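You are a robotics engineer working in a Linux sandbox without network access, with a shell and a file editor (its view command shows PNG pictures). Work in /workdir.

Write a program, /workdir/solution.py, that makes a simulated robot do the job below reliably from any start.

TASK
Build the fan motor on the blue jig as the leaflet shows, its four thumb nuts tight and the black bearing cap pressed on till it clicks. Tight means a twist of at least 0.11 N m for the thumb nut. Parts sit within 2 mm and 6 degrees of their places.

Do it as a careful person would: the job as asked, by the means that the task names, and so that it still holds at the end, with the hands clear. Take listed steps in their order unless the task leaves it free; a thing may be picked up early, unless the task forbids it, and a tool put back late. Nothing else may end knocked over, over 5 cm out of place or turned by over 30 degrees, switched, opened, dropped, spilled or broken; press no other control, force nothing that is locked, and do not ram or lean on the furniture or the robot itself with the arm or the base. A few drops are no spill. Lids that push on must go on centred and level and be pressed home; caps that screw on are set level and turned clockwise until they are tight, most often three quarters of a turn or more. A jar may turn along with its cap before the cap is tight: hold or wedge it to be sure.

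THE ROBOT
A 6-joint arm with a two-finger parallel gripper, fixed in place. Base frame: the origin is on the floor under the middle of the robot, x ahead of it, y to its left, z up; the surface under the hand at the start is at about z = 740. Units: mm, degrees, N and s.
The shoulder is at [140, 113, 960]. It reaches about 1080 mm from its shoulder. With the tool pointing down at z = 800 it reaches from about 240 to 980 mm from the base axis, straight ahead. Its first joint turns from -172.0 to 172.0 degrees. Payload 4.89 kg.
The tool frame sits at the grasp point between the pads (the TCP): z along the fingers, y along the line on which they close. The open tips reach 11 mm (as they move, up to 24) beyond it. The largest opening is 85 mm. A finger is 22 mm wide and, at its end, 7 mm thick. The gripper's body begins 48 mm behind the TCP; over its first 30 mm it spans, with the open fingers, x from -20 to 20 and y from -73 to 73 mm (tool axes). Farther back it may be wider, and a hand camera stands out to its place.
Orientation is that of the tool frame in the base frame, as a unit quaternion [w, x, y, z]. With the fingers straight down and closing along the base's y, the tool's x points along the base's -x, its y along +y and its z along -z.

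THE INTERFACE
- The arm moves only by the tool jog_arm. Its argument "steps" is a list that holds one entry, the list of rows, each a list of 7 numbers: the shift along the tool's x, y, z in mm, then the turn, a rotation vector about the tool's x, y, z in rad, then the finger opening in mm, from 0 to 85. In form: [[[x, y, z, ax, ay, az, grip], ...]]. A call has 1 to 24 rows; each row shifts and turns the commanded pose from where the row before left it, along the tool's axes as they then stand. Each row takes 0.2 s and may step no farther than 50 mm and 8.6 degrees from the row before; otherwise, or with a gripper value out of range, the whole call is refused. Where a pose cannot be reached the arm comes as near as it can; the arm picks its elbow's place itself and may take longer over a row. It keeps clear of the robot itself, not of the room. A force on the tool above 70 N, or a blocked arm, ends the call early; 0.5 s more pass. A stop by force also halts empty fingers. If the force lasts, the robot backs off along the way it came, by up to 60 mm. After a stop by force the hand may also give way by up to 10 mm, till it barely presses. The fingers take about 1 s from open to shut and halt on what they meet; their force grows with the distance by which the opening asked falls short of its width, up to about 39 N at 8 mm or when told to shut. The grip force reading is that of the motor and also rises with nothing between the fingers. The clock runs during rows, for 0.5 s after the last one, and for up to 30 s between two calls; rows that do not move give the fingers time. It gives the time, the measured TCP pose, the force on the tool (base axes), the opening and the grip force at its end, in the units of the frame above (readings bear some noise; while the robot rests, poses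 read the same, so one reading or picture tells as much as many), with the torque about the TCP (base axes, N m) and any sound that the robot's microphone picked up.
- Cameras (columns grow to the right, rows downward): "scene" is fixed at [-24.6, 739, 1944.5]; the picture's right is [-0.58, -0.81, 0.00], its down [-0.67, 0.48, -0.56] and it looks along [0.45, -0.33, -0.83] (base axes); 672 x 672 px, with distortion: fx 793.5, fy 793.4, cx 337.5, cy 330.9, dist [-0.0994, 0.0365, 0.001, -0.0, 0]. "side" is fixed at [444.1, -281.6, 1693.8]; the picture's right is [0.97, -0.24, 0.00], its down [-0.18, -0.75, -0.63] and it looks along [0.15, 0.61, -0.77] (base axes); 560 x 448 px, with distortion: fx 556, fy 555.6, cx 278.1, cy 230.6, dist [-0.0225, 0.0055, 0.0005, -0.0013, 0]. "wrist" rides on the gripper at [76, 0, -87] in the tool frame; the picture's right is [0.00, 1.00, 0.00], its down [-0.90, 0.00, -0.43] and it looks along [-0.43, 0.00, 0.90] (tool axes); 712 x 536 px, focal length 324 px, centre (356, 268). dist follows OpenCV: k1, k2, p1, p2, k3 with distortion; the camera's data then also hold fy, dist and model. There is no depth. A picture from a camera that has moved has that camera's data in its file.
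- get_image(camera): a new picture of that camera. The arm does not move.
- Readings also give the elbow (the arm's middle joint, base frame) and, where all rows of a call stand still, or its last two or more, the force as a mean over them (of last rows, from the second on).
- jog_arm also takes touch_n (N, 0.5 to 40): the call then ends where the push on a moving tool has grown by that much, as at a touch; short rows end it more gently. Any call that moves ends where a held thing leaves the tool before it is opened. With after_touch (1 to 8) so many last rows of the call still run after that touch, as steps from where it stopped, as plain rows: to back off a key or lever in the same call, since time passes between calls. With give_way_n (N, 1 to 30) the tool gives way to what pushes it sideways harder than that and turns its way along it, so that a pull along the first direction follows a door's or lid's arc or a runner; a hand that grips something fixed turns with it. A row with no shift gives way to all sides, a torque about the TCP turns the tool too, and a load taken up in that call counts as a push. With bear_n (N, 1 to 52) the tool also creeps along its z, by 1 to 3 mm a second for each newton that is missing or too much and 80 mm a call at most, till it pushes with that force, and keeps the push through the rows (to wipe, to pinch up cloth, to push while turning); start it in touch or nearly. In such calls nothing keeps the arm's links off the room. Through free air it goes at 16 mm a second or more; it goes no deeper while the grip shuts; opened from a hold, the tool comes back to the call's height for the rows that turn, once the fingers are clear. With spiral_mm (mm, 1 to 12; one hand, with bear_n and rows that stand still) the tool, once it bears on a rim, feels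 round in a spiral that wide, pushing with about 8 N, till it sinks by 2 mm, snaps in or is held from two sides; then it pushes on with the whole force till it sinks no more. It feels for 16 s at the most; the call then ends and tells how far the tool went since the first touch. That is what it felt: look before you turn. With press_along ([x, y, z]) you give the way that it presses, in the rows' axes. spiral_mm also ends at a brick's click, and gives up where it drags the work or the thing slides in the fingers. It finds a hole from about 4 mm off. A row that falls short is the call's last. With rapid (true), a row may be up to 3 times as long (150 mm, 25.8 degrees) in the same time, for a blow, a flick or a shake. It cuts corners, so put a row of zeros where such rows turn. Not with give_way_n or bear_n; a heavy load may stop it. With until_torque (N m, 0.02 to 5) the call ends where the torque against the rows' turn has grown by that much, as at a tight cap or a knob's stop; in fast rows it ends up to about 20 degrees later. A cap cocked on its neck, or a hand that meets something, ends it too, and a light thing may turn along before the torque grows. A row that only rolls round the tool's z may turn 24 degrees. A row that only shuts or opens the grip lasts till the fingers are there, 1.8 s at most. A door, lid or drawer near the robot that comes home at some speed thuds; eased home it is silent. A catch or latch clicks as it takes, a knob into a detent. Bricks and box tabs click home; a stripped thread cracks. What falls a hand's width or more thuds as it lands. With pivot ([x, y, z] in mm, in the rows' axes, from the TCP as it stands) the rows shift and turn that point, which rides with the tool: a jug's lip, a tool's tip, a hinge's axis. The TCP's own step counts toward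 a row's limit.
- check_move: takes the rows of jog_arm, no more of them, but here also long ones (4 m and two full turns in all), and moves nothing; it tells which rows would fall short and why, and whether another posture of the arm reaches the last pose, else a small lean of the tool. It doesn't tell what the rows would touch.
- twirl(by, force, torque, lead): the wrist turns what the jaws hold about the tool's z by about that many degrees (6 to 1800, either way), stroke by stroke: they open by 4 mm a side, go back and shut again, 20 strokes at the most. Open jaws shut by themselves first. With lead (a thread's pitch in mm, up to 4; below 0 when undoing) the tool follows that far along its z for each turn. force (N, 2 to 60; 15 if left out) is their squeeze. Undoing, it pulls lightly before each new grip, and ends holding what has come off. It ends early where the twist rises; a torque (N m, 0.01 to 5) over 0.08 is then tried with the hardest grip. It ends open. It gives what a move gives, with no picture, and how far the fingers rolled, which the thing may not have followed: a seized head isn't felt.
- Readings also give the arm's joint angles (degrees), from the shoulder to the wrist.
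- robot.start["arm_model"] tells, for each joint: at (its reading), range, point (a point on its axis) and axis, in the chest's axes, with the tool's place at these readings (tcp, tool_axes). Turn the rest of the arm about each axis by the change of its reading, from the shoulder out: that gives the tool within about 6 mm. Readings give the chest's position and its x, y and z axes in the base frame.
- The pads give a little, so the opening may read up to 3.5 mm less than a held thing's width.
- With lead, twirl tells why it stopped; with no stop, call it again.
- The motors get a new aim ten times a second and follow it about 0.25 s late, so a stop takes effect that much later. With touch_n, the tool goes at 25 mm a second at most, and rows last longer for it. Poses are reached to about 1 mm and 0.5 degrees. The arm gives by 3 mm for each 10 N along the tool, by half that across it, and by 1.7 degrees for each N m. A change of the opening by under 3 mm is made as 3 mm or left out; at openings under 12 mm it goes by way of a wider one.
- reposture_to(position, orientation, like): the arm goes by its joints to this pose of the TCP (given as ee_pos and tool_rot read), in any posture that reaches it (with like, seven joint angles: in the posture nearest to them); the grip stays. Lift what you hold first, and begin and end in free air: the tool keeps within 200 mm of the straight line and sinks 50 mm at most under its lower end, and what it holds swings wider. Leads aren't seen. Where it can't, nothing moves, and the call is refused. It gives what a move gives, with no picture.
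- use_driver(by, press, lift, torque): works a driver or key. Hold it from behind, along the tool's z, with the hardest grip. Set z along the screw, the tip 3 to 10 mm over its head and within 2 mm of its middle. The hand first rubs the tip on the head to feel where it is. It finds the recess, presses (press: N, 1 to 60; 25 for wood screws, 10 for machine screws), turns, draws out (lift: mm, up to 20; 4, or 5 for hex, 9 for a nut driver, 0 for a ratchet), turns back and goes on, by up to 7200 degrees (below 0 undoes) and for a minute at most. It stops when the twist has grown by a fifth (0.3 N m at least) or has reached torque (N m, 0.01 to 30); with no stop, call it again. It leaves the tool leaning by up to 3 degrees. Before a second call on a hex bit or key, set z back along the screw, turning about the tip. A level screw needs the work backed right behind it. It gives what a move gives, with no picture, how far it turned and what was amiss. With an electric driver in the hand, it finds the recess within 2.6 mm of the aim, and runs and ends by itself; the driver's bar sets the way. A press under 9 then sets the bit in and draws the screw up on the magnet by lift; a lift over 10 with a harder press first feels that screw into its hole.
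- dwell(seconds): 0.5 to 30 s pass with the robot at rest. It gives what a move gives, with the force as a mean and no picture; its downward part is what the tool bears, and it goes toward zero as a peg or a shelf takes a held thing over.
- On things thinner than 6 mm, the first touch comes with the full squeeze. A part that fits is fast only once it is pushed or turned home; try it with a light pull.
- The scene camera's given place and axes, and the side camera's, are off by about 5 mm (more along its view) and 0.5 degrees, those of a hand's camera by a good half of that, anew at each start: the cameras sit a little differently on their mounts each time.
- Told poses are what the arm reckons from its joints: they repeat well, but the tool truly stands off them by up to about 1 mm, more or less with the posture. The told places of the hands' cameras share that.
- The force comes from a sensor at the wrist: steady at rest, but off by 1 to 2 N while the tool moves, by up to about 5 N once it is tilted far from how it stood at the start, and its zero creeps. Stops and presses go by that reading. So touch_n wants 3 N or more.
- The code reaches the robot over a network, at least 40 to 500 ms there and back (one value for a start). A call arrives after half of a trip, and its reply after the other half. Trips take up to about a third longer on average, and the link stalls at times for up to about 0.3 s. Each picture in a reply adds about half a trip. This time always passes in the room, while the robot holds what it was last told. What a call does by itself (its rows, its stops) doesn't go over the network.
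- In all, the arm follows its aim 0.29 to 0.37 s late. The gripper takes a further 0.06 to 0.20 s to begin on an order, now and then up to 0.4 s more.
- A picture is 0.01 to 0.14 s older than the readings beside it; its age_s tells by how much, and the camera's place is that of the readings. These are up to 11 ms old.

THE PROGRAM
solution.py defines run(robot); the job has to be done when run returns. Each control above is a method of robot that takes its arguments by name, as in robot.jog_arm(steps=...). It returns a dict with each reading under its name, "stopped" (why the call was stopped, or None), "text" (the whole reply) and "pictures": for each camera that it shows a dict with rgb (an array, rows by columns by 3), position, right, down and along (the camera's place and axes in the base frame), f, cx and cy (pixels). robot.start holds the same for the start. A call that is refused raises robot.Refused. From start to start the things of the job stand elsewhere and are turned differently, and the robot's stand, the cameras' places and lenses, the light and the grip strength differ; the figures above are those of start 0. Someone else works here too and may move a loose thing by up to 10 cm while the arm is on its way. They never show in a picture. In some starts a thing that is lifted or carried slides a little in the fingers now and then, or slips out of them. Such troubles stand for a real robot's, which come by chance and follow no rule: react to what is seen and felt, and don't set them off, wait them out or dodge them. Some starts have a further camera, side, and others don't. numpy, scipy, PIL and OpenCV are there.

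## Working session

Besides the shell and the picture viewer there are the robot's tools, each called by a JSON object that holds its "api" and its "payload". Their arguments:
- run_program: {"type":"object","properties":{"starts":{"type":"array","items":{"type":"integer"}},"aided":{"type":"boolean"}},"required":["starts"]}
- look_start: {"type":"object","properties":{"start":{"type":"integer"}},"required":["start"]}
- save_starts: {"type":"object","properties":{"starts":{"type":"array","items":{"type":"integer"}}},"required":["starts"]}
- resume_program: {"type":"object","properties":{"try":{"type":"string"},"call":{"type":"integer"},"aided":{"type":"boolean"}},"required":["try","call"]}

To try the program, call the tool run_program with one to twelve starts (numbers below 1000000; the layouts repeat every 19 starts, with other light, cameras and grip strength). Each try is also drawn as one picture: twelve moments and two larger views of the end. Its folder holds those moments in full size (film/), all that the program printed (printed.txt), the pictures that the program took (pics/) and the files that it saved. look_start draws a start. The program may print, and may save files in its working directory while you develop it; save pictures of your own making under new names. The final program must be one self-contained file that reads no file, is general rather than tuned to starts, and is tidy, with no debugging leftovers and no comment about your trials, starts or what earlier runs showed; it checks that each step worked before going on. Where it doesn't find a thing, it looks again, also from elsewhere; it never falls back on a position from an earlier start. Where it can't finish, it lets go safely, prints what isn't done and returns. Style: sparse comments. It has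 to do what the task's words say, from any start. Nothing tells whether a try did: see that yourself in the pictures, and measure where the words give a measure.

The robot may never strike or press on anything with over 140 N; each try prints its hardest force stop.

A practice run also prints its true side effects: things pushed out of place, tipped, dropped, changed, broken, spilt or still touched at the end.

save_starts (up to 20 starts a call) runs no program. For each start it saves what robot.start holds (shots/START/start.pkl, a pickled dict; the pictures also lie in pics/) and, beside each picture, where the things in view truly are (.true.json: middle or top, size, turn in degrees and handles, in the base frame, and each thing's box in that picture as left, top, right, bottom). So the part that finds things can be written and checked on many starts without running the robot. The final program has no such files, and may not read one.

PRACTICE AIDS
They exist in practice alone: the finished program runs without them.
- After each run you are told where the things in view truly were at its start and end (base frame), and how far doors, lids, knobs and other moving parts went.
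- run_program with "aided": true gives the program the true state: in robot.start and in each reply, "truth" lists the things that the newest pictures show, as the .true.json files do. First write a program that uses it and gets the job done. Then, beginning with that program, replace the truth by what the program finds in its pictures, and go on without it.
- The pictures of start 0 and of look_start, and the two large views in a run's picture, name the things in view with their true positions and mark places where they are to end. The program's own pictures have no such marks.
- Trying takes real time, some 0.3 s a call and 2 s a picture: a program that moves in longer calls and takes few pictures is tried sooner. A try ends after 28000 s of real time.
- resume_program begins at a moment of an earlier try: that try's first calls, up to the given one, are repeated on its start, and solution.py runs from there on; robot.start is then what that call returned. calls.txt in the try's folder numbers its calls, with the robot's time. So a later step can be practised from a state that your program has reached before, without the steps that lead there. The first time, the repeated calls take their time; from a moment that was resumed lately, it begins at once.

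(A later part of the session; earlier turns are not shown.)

```bash
cd /workdir; cat dev/parts.py; cat dev/fallen.py
```

```text
# ---------------------------------------------------------------- the parts

@dataclass(eq=False)
class Part:
    name: str
    width: float
    height: float
    hold: float  # how far above the foot the finger tips go
    colour: str
    face: tuple  # radius and height of a ring that has the part's colour
    skirts: list  # radius and height of the walls' lower edges
    outline: np.ndarray  # the edges seen from above


REAR = Part('rear end shield', 58, 65, 7.5, 'grey', (27.5, 15), [], np.vstack([
    rectangle(29.1, 29.1, 15, 12, 14), circle(26, 15), holes(20, 3.1, 2, 8, 0)]))
STATOR = Part('wound stator', 58, 36, 4, 'brown', (22.5, 35), [], np.vstack([
    rectangle(29.1, 29.1, 28.5, 7, 18), holes(32.53, 2.2, 28.5, 4, 45)]))
FRONT = Part('front end shield', 58, 21, 4.5, 'grey', (26, 15), [], np.vstack([
    rectangle(29.1, 29.1, 15, 7, 14), holes(32.53, 2.1, 15, 4, 45), holes(20, 3.1, 15, 8, 0)]))
ROTOR = Part('rotor', 7.5, 108, 55, 'grey', (13, 38), [], circle(17.3, 37.6))
FELT = Part('felt oil ring', 22, 12, 6, 'cream', (9.2, 12), [(11, 0.3)], np.vstack([
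    circle(11, 11.7), circle(7.3, 11.3, count=24)]))
BUSH = Part('bronze bush', 18, 18, 12, 'brown', (7, 18), [(7, 0.5)], np.vstack([
    circle(9, 17.6), circle(4.1, 16.3, count=20)]))
SLEEVE = Part('spacer sleeve', 15, 10, 2.5, 'red', (6, 10), [(7.5, 0.3)], np.vstack([
    circle(7.5, 9.7), circle(4, 9.5, count=16)]))
NUT = Part('thumb nut', 18.5, 14, 7, 'yellow', (6, 14), [(9.25, 5.3)], np.vstack([
    circle(9.25, 13.7), circle(2.2, 13.7, count=12)]))
CAP = Part('bearing cap', 32, 21, 7, 'black', (10, 21), [(16.1, 0.3)], np.vstack([
    circle(16.1, 20.3), circle(4.4, 20.5, count=24)]))
PARTS = (REAR, STATOR, FRONT, ROTOR, CAP, FELT, NUT, BUSH, SLEEVE)

# ranges of hue (degrees), saturation and brightness
COLOURS = {'grey': ((-180, 180), (0, 0.33), (60, 256)), 'cream': ((-180, 180), (0, 0.45), (60, 256)),
           'black': ((-180, 180), (0, 0.5), (0, 110)), 'red': ((-25, 13), (0.35, 1), (35, 256)),
           'brown': ((10, 32), (0.4, 1), (35, 256)), 'yellow': ((32, 80), (0.25, 1), (45, 256))}


def is_square(part):
    return part.width == 58


def span(part):
    return 41 if is_square(part) else np.abs(part.outline[:, :2]).max()


def coloured(part, colours):
    """Which of an array of colours may be the part's."""
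    hsv = cv2.cvtColor(np.clip(colours, 0, 255), cv2.COLOR_RGB2HSV)
    hsv[..., 0] = wrap(hsv[..., 0], 360)
    low, high = np.transpose(COLOURS[part.colour])
    return ((hsv >= low) & (hsv <= high)).all(-1)


def has_colour(view, part, pose):
    points = placed(circle(*part.face), pose)[:, :3]
    points = points[view.shows(points)]
    return len(points) > 0 and coloured(part, np.median(view.sample(view.project(points[None])), 1, keepdims=True)).all()


def edges_of(part, pose, view):
    """The part's edges that show in a view, in the part's own frame."""
    eye = ((view.eye - pose[:3]) @ turn(pose[3]))[:2]
    curves = [part.outline]
    for radius, z in part.skirts:
        skirt = circle(radius, z, count=72)
        curves.append(skirt[skirt[:, :2] @ eye / radius > radius + 0.4 * np.linalg.norm(eye)])
    return np.vstack(curves)


def square_grid(half, step):
    steps = np.arange(-half, half + step / 2, step)
    return np.array([(x, y, 0) for x in steps for y in steps])


def spot(view, part, pose, reach):
    """The part's pose within reach of a guess, at the guessed height, and how well it matches."""
    curve = edges_of(part, pose, view)
    shifts = square_grid(reach, 0.5 if reach < 3.5 else 1.0)
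    pose = pose + [*shifts[view.match(placed(curve, pose), shifts).argmax()], 0]
    pose = fit_pose([view], curve, pose, [0, 1, 3] if is_square(part) else [0, 1], (2.5, 1.5))[0]
    return pose, view.match(placed(curve, pose), np.zeros(3))[0]


def sound(view, part, pose, low, high):
    """How far above a guessed pose the part lies, between low and high, and how well it matches."""
    rises = np.arange(low, high, 0.25)
    scores = view.match(placed(edges_of(part, pose, view), pose), rises[:, None] * UP)
    return rises[scores.argmax()], scores.max()


def shaft_tip(view, motor):
    """Where the tip of the fitted rotor's shaft stands, and how well it matches."""
    shifts = square_grid(2, 0.25)
    tip = placed(np.vstack([circle(3.75, SHAFT_TOP - 1.3), circle(2.5, SHAFT_TOP, count=16)]), motor)
    scores = view.match(tip, shifts) - 0.06 * np.linalg.norm(shifts, axis=1)
    log('  shaft', shifts[scores.argmax()], scores.max())
    return motor[:2] + shifts[scores.argmax(), :2], scores.max()


def likely_poses(view, part, centre, half):
    """Where in a plan of the view the part's top edges may lie."""
    top = part.outline[:, 2].max()
    colours, places = view.plan(centre + top * UP, half, 1.0)
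    grain = grain_of(colours) * view.in_frame(places)[..., None]
    rim = part.outline[part.outline[:, 2] > top - 1]
    yaws = np.arange(-45, 45, 4.5) if is_square(part) else [0.0]
    scores = []
    for yaw in yaws:
        curve = placed(rim, [0, 0, 0, yaw])
        across = -(curve[:, 4] + 1j * curve[:, 3]) ** 2 / len(curve)
        kernel = np.zeros((81, 81, 2), np.float32)
        np.add.at(kernel, tuple(np.rint(curve[:, :2].T + 40).astype(int)), np.column_stack([across.real, across.imag]))
        scores.append(sum(cv2.filter2D(grain[..., i], -1, kernel[..., i]) for i in (0, 1)))
    best, turned = np.max(scores, 0), np.argmax(scores, 0)
    peaks = np.argwhere((best == cv2.dilate(best, np.ones((15, 15)))) & (best > 0.3))
    peaks = sorted(map(tuple, peaks), key=lambda peak: -best[peak])[:10]
    return [np.array([*places[peak][:2], centre[2], yaws[turned[peak]]]) for peak in peaks]


def loose_parts(view, centre, half, kinds=PARTS):
    """The parts that stand upright at the centre's height, as (part, pose)."""
    matches = []
    for part in kinds:
        for pose in likely_poses(view, part, centre, half):
            if has_colour(view, part, pose):
                pose, score = spot(view, part, pose, 1.5)
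                if score > 0.45:
                    matches.append((score + span(part) / 200, part, pose))
    found = []
    for _, part, pose in sorted(matches, key=lambda match: -match[0]):
        if all(np.linalg.norm(pose[:2] - other[:2]) > 0.7 * (span(part) + span(kind)) for kind, other in found):
            found.append((part, pose))
    return found


def grip_place(part, pose, axes):
    """Where the tool stands to grip an upright part."""
    height = max(part.hold, 2.5 + 11 * abs(axes[2, 0])) + 6
    return at(pose, pose[2] + height) - axes[:, 2] * (tip_reach(part.width) - 6)


def clearance(place, axes, opening, obstacles):
    """The room between the hand at a pose and the tops of the obstacles."""
    x, y, z = ((obstacles - place) @ axes).T
    gap = opening / 2
    room = np.inf
    # Boxes: the middle along the tool's x, half the length and width, and the bottom above the finger tips.
    for middle, half_x, half_y, bottom in ((0, 11, gap + 7, -3), (0, 11, gap + 13, 8), (0, 15, gap + 35, 36),
                                           (0, 22, 75, 62), (76, 35, 30, 85), (0, 45, 45, 100), (0, 60, 110, 190)):
        distance = np.maximum(np.abs(x - middle) - half_x, np.abs(y) - half_y)
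        room = min(room, distance[tip_reach(opening) - z > bottom].min(initial=np.inf))
    return room


def best_grasp(part, pose, obstacles):
    """The axes and opening with which the hand reaches an upright part and has most room."""
    grasps = []
    for yaw in wrap(pose[3], 90) + np.array([0, -90, 90]) if is_square(part) else np.arange(-90, 91, 7.5):
        for lean in range(0, 46, 3):
            axes = attitude(yaw, lean)
            place = grip_place(part, pose, axes)
            if abs(yaw) <= 100 and reaches(place + 60 * UP, axes):
                for margin in (7, 5, 3.5, 2.5):
                    room = min(clearance(place, axes, part.width + 2 * margin, obstacles), margin - 1)
                    grasps.append((room - abs(yaw) / 200 - lean / 10, yaw, lean, margin))
                break
    if not grasps:
        raise Trouble(f'the {part.name} lies out of reach')
    _, yaw, lean, margin = max(grasps)
    return attitude(yaw, lean), part.width + 2 * margin


def headroom(part):
    """How far a carried part keeps above things; the rotor can slide farthest in the fingers."""
    return 30 if part is ROTOR else 12


def bulk(part, pose):
    """Points along the top of an upright part, and up its shaft or studs."""
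    posts = {ROTOR: [(0, 0)], REAR: product((-STUD, STUD), repeat=2)}.get(part, [])
    return placed(np.vstack([part.outline] + [line((x, y, 20), (x, y, part.height), 8) for x, y in posts]), pose)[:, :3]


# seat: the level of the part's foot above the jig; entry: the level at which it first meets something;
# base: the part whose edges tell where the motor stands, and its level; place: its offset from the motor's axis
Step = namedtuple('Step', 'part seat entry base place', defaults=[(0, 0)])
STEPS = (Step(REAR, 0, 7, None), Step(FELT, 3, 10, (REAR, 0)), Step(BUSH, 3, 16, (REAR, 0)),
         Step(STATOR, 14, 60, (REAR, 0)), Step(ROTOR, 3, 34, (STATOR, 14)), Step(SLEEVE, 42, SHAFT_TOP, (STATOR, 14)),
         Step(FRONT, 42, SHAFT_TOP, (STATOR, 14)),
         *(Step(NUT, 57, STUD_TOP, (FRONT, 42), (x * STUD, y * STUD)) for x, y in ((1, -1), (-1, 1), (1, 1), (-1, -1))),
         Step(FELT, 57, SHAFT_TOP, (FRONT, 42)), Step(BUSH, 57, SHAFT_TOP, (FRONT, 42)),
         Step(CAP, 57, SHAFT_TOP, (FRONT, 42)))


# ---------------------------------------------------------------- parts that have fallen

def rims(*rings):
    return np.vstack([circle(radius, z, count=int(8 + 2.5 * radius)) for radius, z in rings])


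def square_rims(*levels):
    corners = [circle(CORNER, 0, turn(90 * i)[:2, :2].sum(1) * (SQUARE - CORNER), 16)[4 * i:4 * i + 5] for i in range(4)]
    outline = np.vstack([rectangle(SQUARE, SQUARE, 0, CORNER + 2, 17), *corners])
    return np.vstack([moved(outline, np.eye(3), z * UP) for z in levels])


def vents(*levels):
    return np.vstack([holes(20, 3.1, z, 8, 0) for z in levels])


def corner_rims(*rings):
    return np.vstack([holes(STUD * np.sqrt(2), radius, z, 4, 45) for radius, z in rings])


def posts(radius, bottom, top):
    return [Drum(radius, bottom, top, 0, place) for place in product((-STUD, STUD), repeat=2)]


# A drum as wide as SQUARE is a square with rounded corners. waist: the level at which a lying part is gripped.
Drum = namedtuple('Drum', 'radius bottom top bore place', defaults=[0, (0, 0)])
Shape = namedtuple('Shape', 'waist drums edges')
SHAPES = {
    REAR: Shape(8.5, [Drum(SQUARE, 0, 3), Drum(SQUARE, 0, 15, 26), *posts(6, 15, 21), *posts(2, 21, 65)],
                [square_rims(0, 15), rims((26, 15)), vents(0, 3), corner_rims((6, 21), (1, 65))]),
    STATOR: Shape(18, [Drum(SQUARE, 7, 29, 18.5), Drum(25.5, 0, 36, 19.5)],
                  [square_rims(7, 29), rims((25, 1), (25, 35), (20, 0), (20, 36)), corner_rims((2.2, 7), (2.2, 29))]),
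    FRONT: Shape(10, [Drum(SQUARE, 6, 15, 26), Drum(SQUARE, 12, 15), Drum(13.5, 15, 21, 11), *posts(6, 0, 6)],
                 [square_rims(6, 15), rims((26, 6), (13.5, 21), (11, 21), (4, 12)), vents(12, 15),
                  corner_rims((6, 0), (2.1, 0), (2.1, 15))]),
    ROTOR: Shape(80, [Drum(3.75, 0, 108), Drum(17.3, 19, 38)], [rims((17.3, 19), (17.3, 38), (3.5, 0), (3.5, 108))]),
    FELT: Shape(6, [Drum(11, 0, 12, 7.2)], [rims((11, 0), (11, 12), (7.2, 0), (7.2, 12))]),
    BUSH: Shape(13, [Drum(7, 0, 12, 4), Drum(9, 12, 18, 4)], [rims((7, 0), (9, 12), (9, 18), (4.1, 0), (4.1, 18))]),
    SLEEVE: Shape(5, [Drum(7.5, 0, 10, 4)], [rims((7.5, 0), (7.5, 10), (4, 0), (4, 10))]),
    NUT: Shape(7, [Drum(5, 0, 5.3), Drum(9.25, 5.3, 14)], [rims((5, 0), (9.25, 5.3), (9.25, 14), (2.2, 0), (2.2, 14))]),
    CAP: Shape(10.5, [Drum(16.1, 0, 21, 13.7), Drum(16.1, 19, 21, 4.4)],
               [rims((16.1, 0), (16.1, 21), (13.7, 0), (4.4, 21), (4.4, 19))])}
REVERSIBLE = (STATOR, FELT, SLEEVE)

Lie = namedtuple('Lie', 'origin axes')
Grasp = namedtuple('Grasp', 'merit place axes width opening lean turns_left')


def hull_of(part):
    return np.vstack(SHAPES[part].edges)[:, :3]


def middle_of(part, lie):
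    return lie.origin + part.height / 2 * lie.axes[:, 2]


def core_of(drum):
    return SQUARE - CORNER if drum.radius == SQUARE else 0


class Model:
    """The edges that a part shows from each side, about its middle."""

    def __init__(self, part):
        self.shape, self.middle = SHAPES[part], part.height / 2 * UP
        self.hull = hull_of(part)[::2] - self.middle
        self.face = circle(*part.face, count=10)[:, :3] - self.middle - 2 * UP
        self.size = np.linalg.norm(self.hull, axis=1).max()
        x, y, z = np.ogrid[-32:32:0.5, -32:32:0.5, -2:part.height + 2:0.5]
        self.solid = np.zeros((x.size, y.size, z.size), bool)
        for drum in self.shape.drums:
            dx, dy, core = np.abs(x - drum.place[0]), np.abs(y - drum.place[1]), core_of(drum)
            inside = np.hypot(np.maximum(dx - core, 0), np.maximum(dy - core, 0)) < drum.radius - core - 0.4
            self.solid |= inside & (np.hypot(dx, dy) >= 1.05 * drum.bore) & (z > drum.bottom + 0.3) & (z < drum.top - 0.3)
        eyes = [self.middle + 200 * attitude(heading, tilt)[:, 2]
                for tilt in range(175, 0, -10) for heading in range(-175, 180, 10)]
        curves, lengths = zip(*map(self.seen_from, eyes))
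        self.curves = np.float32([moved(curve, np.eye(3), -self.middle) for curve in curves])
        self.weights = np.sqrt(lengths / np.mean(lengths))

    def seen_from(self, eye, count=120):
        """The edges and flanks that show from an eye, as count points, and their length as seen."""
        curves = list(self.shape.edges)
        for drum, side in product(self.shape.drums, (90, -90)):
            xy = np.array(drum.place)
            for _ in range(2):
                out = turn(side)[:2, :2] @ (eye[:2] - xy) / np.linalg.norm(eye[:2] - xy)
                xy = drum.place + core_of(drum) * np.sign(out) + (drum.radius - core_of(drum)) * out
            curves.append(line(at(xy, drum.bottom + 0.7), at(xy, drum.top - 0.7), int((drum.top - drum.bottom) / 2.5) + 1))
        curve = np.vstack(curves)
        ways = (eye - curve[:, :3]) / np.linalg.norm(eye - curve[:, :3], axis=1, keepdims=True)
        rays = curve[:, None, :3] + np.arange(0.7, 2 * self.size, 1.2)[:, None] * ways[:, None]
        cells = np.rint(2 * rays + [64, 64, 4]).astype(int)
        hidden = self.solid.take(np.ravel_multi_index(cells.T, self.solid.shape, mode='clip')).any(0)
        lengths = np.cumsum(np.linalg.norm(np.cross(curve[:, 3:], ways), axis=1) * ~hidden)
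        return curve[np.searchsorted(lengths, (np.arange(count) + 0.5) / count * lengths[-1])], lengths[-1]

    def agreement(self, view, grain, middles, axes, stride):
        """How well the grain of a view runs along the part's edges, for each of many poses."""
        x, y, z = np.einsum('ni,nij->jn', view.eye - middles, axes)
        tilt, heading = np.degrees([np.arctan2(np.hypot(x, y), z), np.arctan2(y, x)])
        side = (tilt // 10 % 18 * 36 + (heading + 180) // 10 % 36).astype(int)
        curves = self.curves[side, ::stride]
        to_camera = np.float32(view.axes @ axes).transpose(0, 2, 1)
        points = curves[..., :3] @ to_camera + np.float32((middles - view.eye) @ view.axes.T)[:, None]
        tangents = curves[..., 3:] @ to_camera
        flat = points[..., :2] / np.maximum(points[..., 2:], 1)
        dx, dy = np.moveaxis(tangents[..., :2] - flat * tangents[..., 2:], -1, 0)
        found = cv2.remap(grain, flat * np.float32(view.focal) + np.float32(view.centre), None, cv2.INTER_LINEAR)
        agreement = (found[..., 0] * (dy * dy - dx * dx) - found[..., 1] * 2 * dx * dy) / (dx * dx + dy * dy + 1e-6)
        return agreement.mean(1) * self.weights[side]


model_of = lru_cache(None)(Model)


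def search_reach(size):
    return 12 + size / 2


def likeliest_lie(views, part, place, perch, others):
    """How a part lies near a place on the floor or up to perch above it, and how well that matches.

    Random poses climb to better matches, in ever sharper pictures. They keep out of the others (middle, radius).
    """
    model, random = model_of(part), np.random.default_rng(0)
    axes = Rotation.from_quat(random.normal(size=(32000, 4))).as_matrix()
    middles = place + random.uniform([-1, -1, 0], 1, (len(axes), 3)) * [*[search_reach(model.size)] * 2, perch]
    middles[:, 2] -= (axes[:, 2] @ model.hull.T).min(1)
    masks = [np.float32(coloured(part, view.image)) for view in views]
    spread = 2 + model.size / 10

    def rated(middles, axes):
        edges = np.mean([model.agreement(view, grain, middles, axes, stride) for view, grain in zip(views, grains)], 0)
        faces = middles[:, None] + model.face @ axes.transpose(0, 2, 1)
        colour = np.mean([view.sample(view.project(faces), mask) for view, mask in zip(views, masks)], (0, 2))
        sunk = place[2] - 3 - middles[:, 2] - (axes[:, 2] @ model.hull.T).min(1)
        taken = (np.linalg.norm(middles[:, None] - others[:, :3], axis=2) < others[:, 3]).any(1)
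        level = np.maximum(0.2 - np.linalg.norm(axes[:, :2, 2], axis=1), 0)
        return edges + level / 5 - np.maximum(0.5 - colour, 0) - np.maximum(sunk, 0) / 50 - taken

    for keep, tries, stride in ((1200, 24, 3), (600, 30, 3), (300, 40, 2), (150, 50, 2), (60, 80, 1), (30, 100, 1)):
        blur = float(max(0.6 * spread * views[0].focal / np.linalg.norm(views[0].eye - place), 0.3))
        grains = [grain_of(cv2.GaussianBlur(view.image, (0, 0), blur) * (1 + blur ** 2 / 2) ** 0.5) for view in views]
        best = np.argsort(-rated(middles, axes))[:keep]
        middles, axes = middles[best], axes[best]
        for _ in range(4):
            steps = random.normal(size=(keep * tries, 6)) * random.uniform(0.2, 1, (keep * tries, 1)) * spread
            steps[::tries] = 0
            middles = np.repeat(middles, tries, 0) + steps[:, :3]
            axes = Rotation.from_rotvec(steps[:, 3:] * 1.5 / model.size).as_matrix() @ np.repeat(axes, tries, 0)
            scores = rated(middles, axes)
            best = scores.reshape(keep, tries).argmax(1) + np.arange(keep) * tries
            middles, axes, scores = middles[best], axes[best], scores[best]
        spread = 0.15 + spread / 2
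    middle, axes = middles[scores.argmax()], axes[scores.argmax()]
    if part in REVERSIBLE and axes[2, 2] < 0:
        axes = axes * [1, -1, -1]
    return Lie(middle - axes @ model.middle, axes), scores.max()


def ground_plan(view, z):
    colours, places = view.plan(at(view.eye - 60 * view.tool_axes[:, 0], z), 280, 1.5)
    return np.uint8(colours * view.shows(places)[..., None]), places


def changed_places(before, after, places, size):
    """The places where a later plan of the same ground shows new edges, the most marked first."""
    both = cv2.erode(np.minimum(before, after).max(-1), np.ones((5, 5))) > 0
    before, after = np.float32(before), np.float32(after)
    before *= np.median((after[both] + 1) / (before[both] + 1), 0)
    low, high = (function(before, np.ones((3, 3))) for function in (cv2.erode, cv2.dilate))
    change = both & (np.maximum(low - after, after - high).max(-1) > 10 + before.max(-1) / 12)
    density = cv2.GaussianBlur(change * np.linalg.norm(grain_of(after), axis=2), (0, 0), size / 3)
    for _ in range(30):
        place = places.reshape(-1, 3)[density.argmax()]
        if density.max() > 0.025:
            yield place[:2]
        density[np.linalg.norm(places - place, axis=2) < search_reach(size)] = 0


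def closing_lines(part, lie):
    """The ways in which the fingers can close on a part: the middle, direction and length of each line."""
    top = lie.axes[:, 2]
    waists = [(SHAPES[part].waist, part.width)] + [(68, part.width), (94, part.width)] * (part is ROTOR)
    if part is BUSH and top[2] < -0.9:
        waists = [(1.5, 14)]  # standing on its flange, it is taken by its stem
    if is_square(part):
        ways = lie.axes.T[:2]
    elif abs(top[2]) > 0.95:
        ways = [np.cross(top, turn(yaw)[:, 0]) for yaw in range(0, 180, 15)]
    else:
        ways = [np.cross(top, UP)]
    lines = [(lie.origin + level * top, way, width) for level, width in waists for way in ways]
    if not is_square(part) and part is not ROTOR:
        lines.append((middle_of(part, lie), top, part.height))
    return [(middle, side * way / np.linalg.norm(way), width)
            for middle, way, width in lines for side in (1, -1) if abs(way[2]) < 0.72]


def righting_grasps(part, lie, obstacles):
    """Grasps of a fallen part, each with the lean at which the hand then sets it down as near upright as it can."""
    hull = hull_of(part) @ lie.axes.T + lie.origin
    steepest = -85 if part is ROTOR else -60
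    for (middle, closing, width), lean in product(closing_lines(part, lie), (30, 15, 0, -15)):
        yaw, roll = np.degrees([np.arctan2(-closing[0], closing[1]), np.arcsin(closing[2])])
        tool = attitude(yaw, lean, roll)
        top = lie.axes[:, 2] @ tool
        rests = [(abs(wrap(rest, 180 if part in REVERSIBLE else 360)) / 90,
                  rest - np.degrees(np.arctan2(top[0], -top[2]))) for rest in range(-270, 271, 90)]
        turns_left, last = min(rest for rest in rests if steepest - 8 < rest[1] < 35) if abs(top[1]) < 0.5 else (1.5, 0)
        up = attitude(0, max(last, steepest))[2]
        for slide, margin, lift in product((0, -4, 4, -7, 7), (11, 7, 4, 2.5), (0, 3, 6)):
            lowest = middle[2] + slide * tool[2, 0] - 11 * abs(tool[2, 0]) - (width / 2 + margin + 7) * abs(tool[2, 1])
            depth = min(6, (lowest - hull[:, 2].min() - 1.5) / -tool[2, 2]) - lift
            tips = middle + slide * tool[:, 0] + depth * tool[:, 2]
            place = tips - tip_reach(width) * tool[:, 2]
            if -135 < yaw < 170 and width + 2 * margin <= 85 and depth > -2 and reaches(place + 50 * UP, tool):
                room = min(clearance(place, tool, width + 2 * margin, obstacles), margin - 2)
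                drop = max(((hull - tips) @ tool @ up).min() + 11 * abs(up[0]), 0)
                merit = min(room / 2, 3 * room) + 1.5 * min(depth, 4) - 12 * turns_left - drop / 2
                merit -= abs(slide) / 4 + abs(last) / 30 + abs(yaw) / 200
                yield Grasp(merit, place, tool, width, width + 2 * margin, max(last, steepest), turns_left)
```

```bash
cd /workdir; sed -n 1,330p dev/job.py
```

```text
# ---------------------------------------------------------------- the job

class Job:
    def __init__(self, robot):
        self.robot = robot
        self.hand = Hand(robot)
        self.travel = self.hand.position[2]
        self.jig = self.motor = self.shaft = None
        self.done = 0
        self.sights = []
        self.trays = []
        self.loose = []
        self.fixtures = []
        self.memories = {}
        self.held, self.gripped = None, 0.0
        self.offset, self.held_axes = np.zeros(3), np.eye(3)

    # ---- getting about

    @property
    def table(self):
        return self.jig[2] - JIG_HEIGHT

    @property
    def motor_top(self):
        fitted = [step.part for step in STEPS[:self.done]]
        return SHAFT_TOP if any(part is ROTOR for part in fitted) else STUD_TOP if fitted else 7.0

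    def go(self, target, axes, level=None):
        """Up to a level, across, and down."""
        hand = self.hand
        level = max(level or self.travel, target[2])
        for _ in range(5):
            path = [target]
            if np.linalg.norm(target[:2] - hand.aim[:2]) > 3:
                path[:0] = [drawn_in(at(hand.aim, level), hand.aim_axes)] * int(hand.position[2] < level - 3)
                path[-1:-1] = [drawn_in(at(target, level), axes)] * int(target[2] < level - 3)
            stop = hand.move(*path, axes=axes, stride=28 if self.held else 45)
            if not stop and np.linalg.norm(hand.position - target) < 5:
                return
            log('  go stop', stop[:70], hand.position - target)
            if self.held:
                self.check_hold()
            if 'force' in stop:
                level += 25
        raise Trouble('the arm could not get to where it had to go')

    def look_at(self, place, z, slant, yaw=0.0):
        """A picture from above, with the camera standing off the place by slant, or by more if it lies far out."""
        def stand():
            return at(place[:2] + turn(yaw)[:2, 0] * (MOUNT[0] - slant), z)

        if np.linalg.norm(drawn_in(stand(), attitude(yaw)) - stand()) > 40:
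            yaw = np.degrees(np.arctan2(place[1], place[0] - FIRST_JOINT[0]))
        self.go(drawn_in(stand(), attitude(yaw)), attitude(yaw))
        return self.check_hold() if self.held else self.hand.look()

    # ---- the jig

    def find_jig(self):
        level = NOMINAL_TABLE + JIG_HEIGHT
        for place in self.likely_jig_places(level):
            view = self.look_at(place, level + 190, 45)
            for guess in blue_plates(*view.plan(at(place, level), 250, 1.5), 1.5)[:1]:
                if self.calibrate_on(guess):
                    return
        raise Trouble('the jig was not found')

    def likely_jig_places(self, level):
        for fresh in (False, True, True):
            for camera in ('scene', 'side'):
                if camera in self.robot.start['pictures']:
                    source = self.robot.get_image(camera=camera) if fresh else self.robot.start
                    plan = fixed_plan(source['pictures'][camera], level)
                    self.sights += [box.mean(0) for box in green_trays(*plan) if in_work_area(box.mean(0))]
                    yield from [pose[:2] for pose in blue_plates(*plan) if in_work_area(pose)][:1]
        yield from (np.array([650.0, y]) for y in (0, 250, 500, -250))

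    def calibrate_on(self, guess):
        hand = self.hand
        views, guesses, shifts = [], [], []
        for yaw, height, eye in ((0, 190, (-45, 0)), (-100, 80, (20, 45)), (0, 70, (-40, 55)), (0, 70, (-40, -55)),
                                 (100, 80, (20, -45))):
            place = guess[:2] + turn(guess[3])[:2, :2] @ eye + turn(yaw)[:2, 0] * MOUNT[0]
            hand.jog(hand.rows_to(at(place, guess[2] + height), axes=attitude(yaw)) + [[0] * 6] * 3)
            views.append(hand.look())
            guess = (blue_plates(*views[-1].plan(guess, 150, 1.0), 1.0) + [guess])[0]
            guesses.append(guess)
            shifts.append(views[-1].tool + hand.shift - hand.position)
        mount, jig, share = calibrate(views, guesses)
        log('jig', jig, 'mount', mount[:3], np.degrees(mount[3:]), 'share', share, 'shift', np.mean(shifts, 0))
        if share < 0.6 or abs(jig[2] - guess[2]) > 20:
            return False
        hand.mount, hand.shift = mount, np.mean(shifts, 0)
        self.jig = jig - [*hand.shift, 0]
        self.motor = self.jig.copy()
        self.travel = self.jig[2] + 145
        return True

    def survey(self, step):
        """Looks straight down on the motor and measures where it stands."""
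        for attempt in range(6):
            z = max(self.travel, self.jig[2] + self.motor_top + 16 + self.offset[2] * bool(self.held))
            view = self.look_at(self.motor, z + 25 * (attempt // 3), 4 + 30 * (attempt // 3), self.motor[3])
            plates = blue_plates(*view.plan(self.jig, 200, 1.0), 1.0)[:1]
            fits = [fit_jig(view, self.jig, (3, 2))] + [fit_jig(view, plate, (8, 5, 3, 2)) for plate in plates]
            jig, match = max(fits, key=lambda found: found[1])
            log('  jig', jig - self.jig, match, [round(m, 2) for _, m in fits])
            if match < 0.4:
                jig = fits[-1][0]
            shift, self.jig = jig - self.jig, jig
            pose, score = jig, match
            if step.base:
                base, level = step.base
                pose, score = spot(view, base, at_level(self.motor + shift, level), 3)
            log('  motor', pose - self.jig, score)
            self.motor = at_level(pose, jig[2] - pose[2]) if score > 0.35 else jig
            if match > 0.4 and score > 0.35 and np.linalg.norm(shift[:2]) < 10:
                self.shaft = shaft_tip(view, self.motor)[0] if step.entry == SHAFT_TOP else None
                return view
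        raise Trouble('the motor was not seen on the jig')

    # ---- finding a part

    def floor_at(self, place):
        if (np.abs((place[:2] - self.jig[:2]) @ turn(self.jig[3])[:2, :2]) < JIG_HALF).all():
            return self.jig[2]
        on_tray = any(cv2.pointPolygonTest(np.float32(box), tuple(map(float, place[:2])), False) > 0
                      for box in self.trays)
        return self.table + TRAY_FLOOR * on_tray

    def take_stock(self, view):
        """Notes the trays and the loose parts that a view shows."""
        centre = at(view.eye - 60 * view.tool_axes[:, 0], self.table + TRAY_FLOOR)
        for box in green_trays(*view.plan(centre + 6 * UP, 200, 2.0), 2.0):
            if cv2.contourArea(np.float32(box)) > 46000:
                self.trays = [old for old in self.trays if np.linalg.norm(old.mean(0) - box.mean(0)) > 150] + [box]
        kept = [(part, pose) for part, pose in self.loose
                if np.abs(pose[:2] - centre[:2]).max() > 170 or not view.shows(placed(part.outline, pose)[:, :3]).all()]
        seen = [(part, pose) for part, pose in loose_parts(view, centre, 190)
                if np.linalg.norm(pose[:2] - self.motor[:2]) > 45]
        self.loose = seen + [(part, pose) for part, pose in kept
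                             if all(np.linalg.norm(pose[:2] - other[:2]) > 12 for _, other in seen)]
        log('  stock', [(part.name.split()[-1][:4], *pose[:2].round().astype(int).tolist()) for part, pose in seen])

    def search_places(self):
        around = [self.jig[:2] + [x, y] for y in (0, -200, 200, -400, 400) for x in (-20, -170)]
        places = []
        for place in [box.mean(0) for box in self.trays] + self.sights + around:
            if in_work_area(place) and all(np.linalg.norm(place - other) > 70 for other in places):
                places.append(place)
        return places

    def remember(self, name, view):
        self.memories[name] = self.hand.aim, self.hand.aim_axes, ground_plan(view, self.table + 12)[0]

    def find_trays(self):
        for place in self.search_places():
            known = len(self.trays)
            if known < 2:
                view = self.look_at(place, self.travel + 35, 55)
                self.take_stock(view)
                if len(self.trays) > known:
                    self.remember(f'tray {known}', view)
        self.remember('trays between', self.look_at(self.jig[:2] - [110, 0], self.travel + 35, 55))

    def locate(self, part):
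        """Finds an upright loose part of this kind and measures it from straight above."""
        for place in [None] + self.search_places():
            if place is not None:
                self.take_stock(self.look_at(place, self.travel + 35, 55))
            for _ in range(3):
                known = [pose for kind, pose in self.loose if kind is part]
                if not known:
                    break
                guess = min(known, key=lambda pose: np.linalg.norm(pose[:2] - self.motor[:2]))
                view = self.look_at(guess, self.travel + (20 if part is ROTOR else 0), 15)
                self.take_stock(view)
                self.forget(guess, 8)
                pose, score = spot(view, part, np.array([*guess[:2], self.floor_at(guess), guess[3]]), 5)
                log(part.name, 'above', pose, score, self.truth_of(part, pose))
                if score > 0.42 and has_colour(view, part, pose):
                    self.remember('part', view)
                    self.forget(pose, 10)
                    return pose
        return None

    def forget(self, place, radius):
        self.loose = [(part, pose) for part, pose in self.loose if np.linalg.norm(pose[:2] - place[:2]) > radius]

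    def obstacles(self):
        """Points along the tops of the things on the table."""
        rims = [line(at(box[i], self.table + 12), at(box[i - 1], self.table + 12), 80)[:, :3]
                for box in self.trays for i in range(4)]
        jig = [placed(curve, self.jig)[:, :3] for curve in (JIG_OUTLINE, rectangle(35, 35, 7, 0))]
        fitted = [(step.part, self.seat_of(step)) for step in STEPS[:self.done]]
        return np.vstack([*jig, *rims, *self.fixtures, *(bulk(*item) for item in self.loose + fitted)])

    def inside(self, place):
        """How far a place lies inside the known ground, which the trays and the jig span."""
        corners = np.vstack([*self.trays, placed(JIG_OUTLINE, self.jig)[:, :2]]).astype(np.float32)
        return cv2.pointPolygonTest(cv2.convexHull(corners), tuple(map(float, place[:2])), True)

    # ---- holding a part

    def pick(self, part, pose):
        """Grips an upright part. Tells whether it is held."""
        hand = self.hand
        axes, opening = best_grasp(part, pose, self.obstacles())
        hand.grip = opening
        target = grip_place(part, pose, axes)
        self.go(target + UP * (12 if part is ROTOR else part.height + 6 - part.hold + 14 * abs(axes[2, 0])), axes)
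        stop = hand.move(target, axes=axes, touch_n=6)
        seen, score = spot(hand.look(), part, pose, 3)
        log('  down', angles_of(axes), opening, seen - pose, score, stop[:40])
        if stop or score < 0.25:
            return False
        hand.set_grip(FELT_GRIP if part is FELT else 0)
        view = hand.look()
        between = view.tool + view.tool_axes[:, 2] * (tip_reach(part.width) - 6)
        yaw = angles_of(view.tool_axes)[0]
        seen, score = spot(view, part, np.array([*between[:2], pose[2], yaw]), 2)
        log('  gripped', hand.opening, hand.reading['grasp_force'], view.tool_axes.T @ (seen[:3] - view.tool), score)
        if score < 0.25 or part is not FELT and abs(hand.opening - part.width) > 2.5:
            hand.set_grip(opening)
            return False
        self.take(part, view, seen[:3], turn(seen[3]))
        if part is ROTOR:
            self.fixtures.append(placed(circle(17, 18), pose)[:, :3])
        return True

    def take(self, part, view, origin, axes):
        """Notes how the part sits in the hand."""
        self.held, self.gripped = part, self.hand.opening
        self.offset, self.held_axes = view.tool_axes.T @ (origin - view.tool), view.tool_axes.T @ axes

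    def load(self, axes):
        """The held part's edge points from the tool, with the tool turned to axes."""
        return (hull_of(self.held) @ self.held_axes.T + self.offset) @ axes.T

    def grips(self):
        return self.held is FELT or abs(self.hand.opening - self.gripped) < 3

    def check_hold(self):
        """Looks whether the part is still held, and how far it has slid in the fingers."""
        part, view = self.held, self.hand.look()
        if not self.grips():
            raise Lost()
        axes = view.tool_axes @ self.held_axes
        if axes[2, 2] > 0.99 and view.tool_axes[2, 2] < -0.7:
            yaw = np.degrees(np.arctan2(axes[1, 0], axes[0, 0]))
            pose = np.array([*(view.tool + view.tool_axes @ self.offset), yaw])
            rise, score = sound(view, part, pose, -min(part.height, 50), 8)
            log('  in hand', rise, score, self.hand.opening, self.truth_of(part))
            if part is FELT and not (score > 0.2 and has_colour(view, part, at_level(pose, rise))):
                raise Lost()
            if abs(rise) > 1.3 and score > 0.25:
                self.offset = self.offset + rise * view.tool_axes[2]
        return view

    def holding(self, foot, yaw):
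        """The tool's place and axes with the held part upright on foot."""
        axes = turn(yaw) @ self.held_axes.T
        return foot - axes @ self.offset, axes

    def carry(self, target, axes):
        """Takes the held part across to above the tool's target, no higher than the things on the way ask for."""
        hand, obstacles = self.hand, self.obstacles()
        level = target[2]
        for place, angles in zip(np.linspace(hand.aim, target, 16),
                                 np.linspace(angles_of(hand.aim_axes), angles_of(axes), 16)):
            load = self.load(attitude(*angles))
            middle, radius = cv2.minEnclosingCircle(load[:, :2].astype(np.float32))
            below = obstacles[np.linalg.norm(obstacles[:, :2] - place[:2] - middle, axis=1) < radius + 10]
            level = max(level, below[:, 2].max(initial=self.table + 23) + headroom(self.held) - load[:, 2].min())
            while clearance(at(place, level), attitude(*angles), self.gripped, obstacles) < 10:
                level += 4
        log('  carry at', level + load[:, 2].min() - self.table)
        self.go(at(target, level), axes, level)
        self.check_hold()

    def free_place(self, attitudes):
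        """The nearest place with room for the held part and the hand, where the hand can take it again."""
        obstacles, here = self.obstacles(), self.hand.aim
        places = []
        for axes in attitudes:
            load = self.load(axes)
            middle, radius = cv2.minEnclosingCircle(load[:, :2].astype(np.float32))
            lowest = min(load[:, 2].min(), tip_reach(self.gripped) * axes[2, 2] - 11 * abs(axes[2, 0]))
            # After a steep turn the hand may have to come again, leaning the other way.
            steep = axes[2, 0] > 0.4
            again = attitude(angles_of(axes)[0], 30 * steep)
            for shift in square_grid(360, 12):
                spot_ = at(self.jig + [*shift, 0], 0)
                spot_[2] = self.floor_at(spot_)
                tool = spot_ - [*middle, lowest]
                ends = [spot_ - 200 * axes[:, 2], spot_ + 130 * again[:, 0]] * int(steep)
                if self.inside(spot_) < radius or spot_[2] == self.jig[2] or any(self.inside(end) < 0 for end in ends):
                    continue
                if reaches(at(spot_, self.travel), attitude(0)) and reaches(at(tool, self.travel), axes):
                    room = min(np.linalg.norm(obstacles[:, :2] - spot_[:2], axis=1).min() - radius,
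                               clearance(tool, axes, self.gripped + 10, obstacles),
                               clearance(spot_ + 7 * UP - 22 * again[:, 2], again, self.gripped + 14, obstacles), 14)
                    merit = room + 3 * (spot_[2] > self.table) - np.linalg.norm(tool[:2] - here[:2]) / 50
                    places.append((merit, spot_, tool, axes))
        if not places:
            raise Trouble(f'there is no room to set the {self.held.name} down')
        log('  free place', max(places, key=lambda place: place[0])[:2])
        return max(places, key=lambda place: place[0])[1:]

    def set_aside(self, attitudes):
        """Sets the held part down on a free place, with the tool in one of these attitudes. Gives the place."""
        hand = self.hand
        place, tool, axes = self.free_place(attitudes)
        self.carry(tool, axes)
        hand.move(tool + 12 * UP, axes=axes, stride=20)
        stop = hand.move(tool - 4 * UP, axes=axes, touch_n=5)
        log('  set down', place, angles_of(axes), hand.position - tool, stop[:40], self.truth_of(self.held))
        self.let_go()
        return place

    def let_go(self):
        hand = self.hand
        if self.held:
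            hand.set_grip(max(self.gripped, self.held.width) + 6)
        self.held = None
        hand.rise(max(self.travel - hand.aim[2], 0), stride=30)
        hand.grip = 85
```

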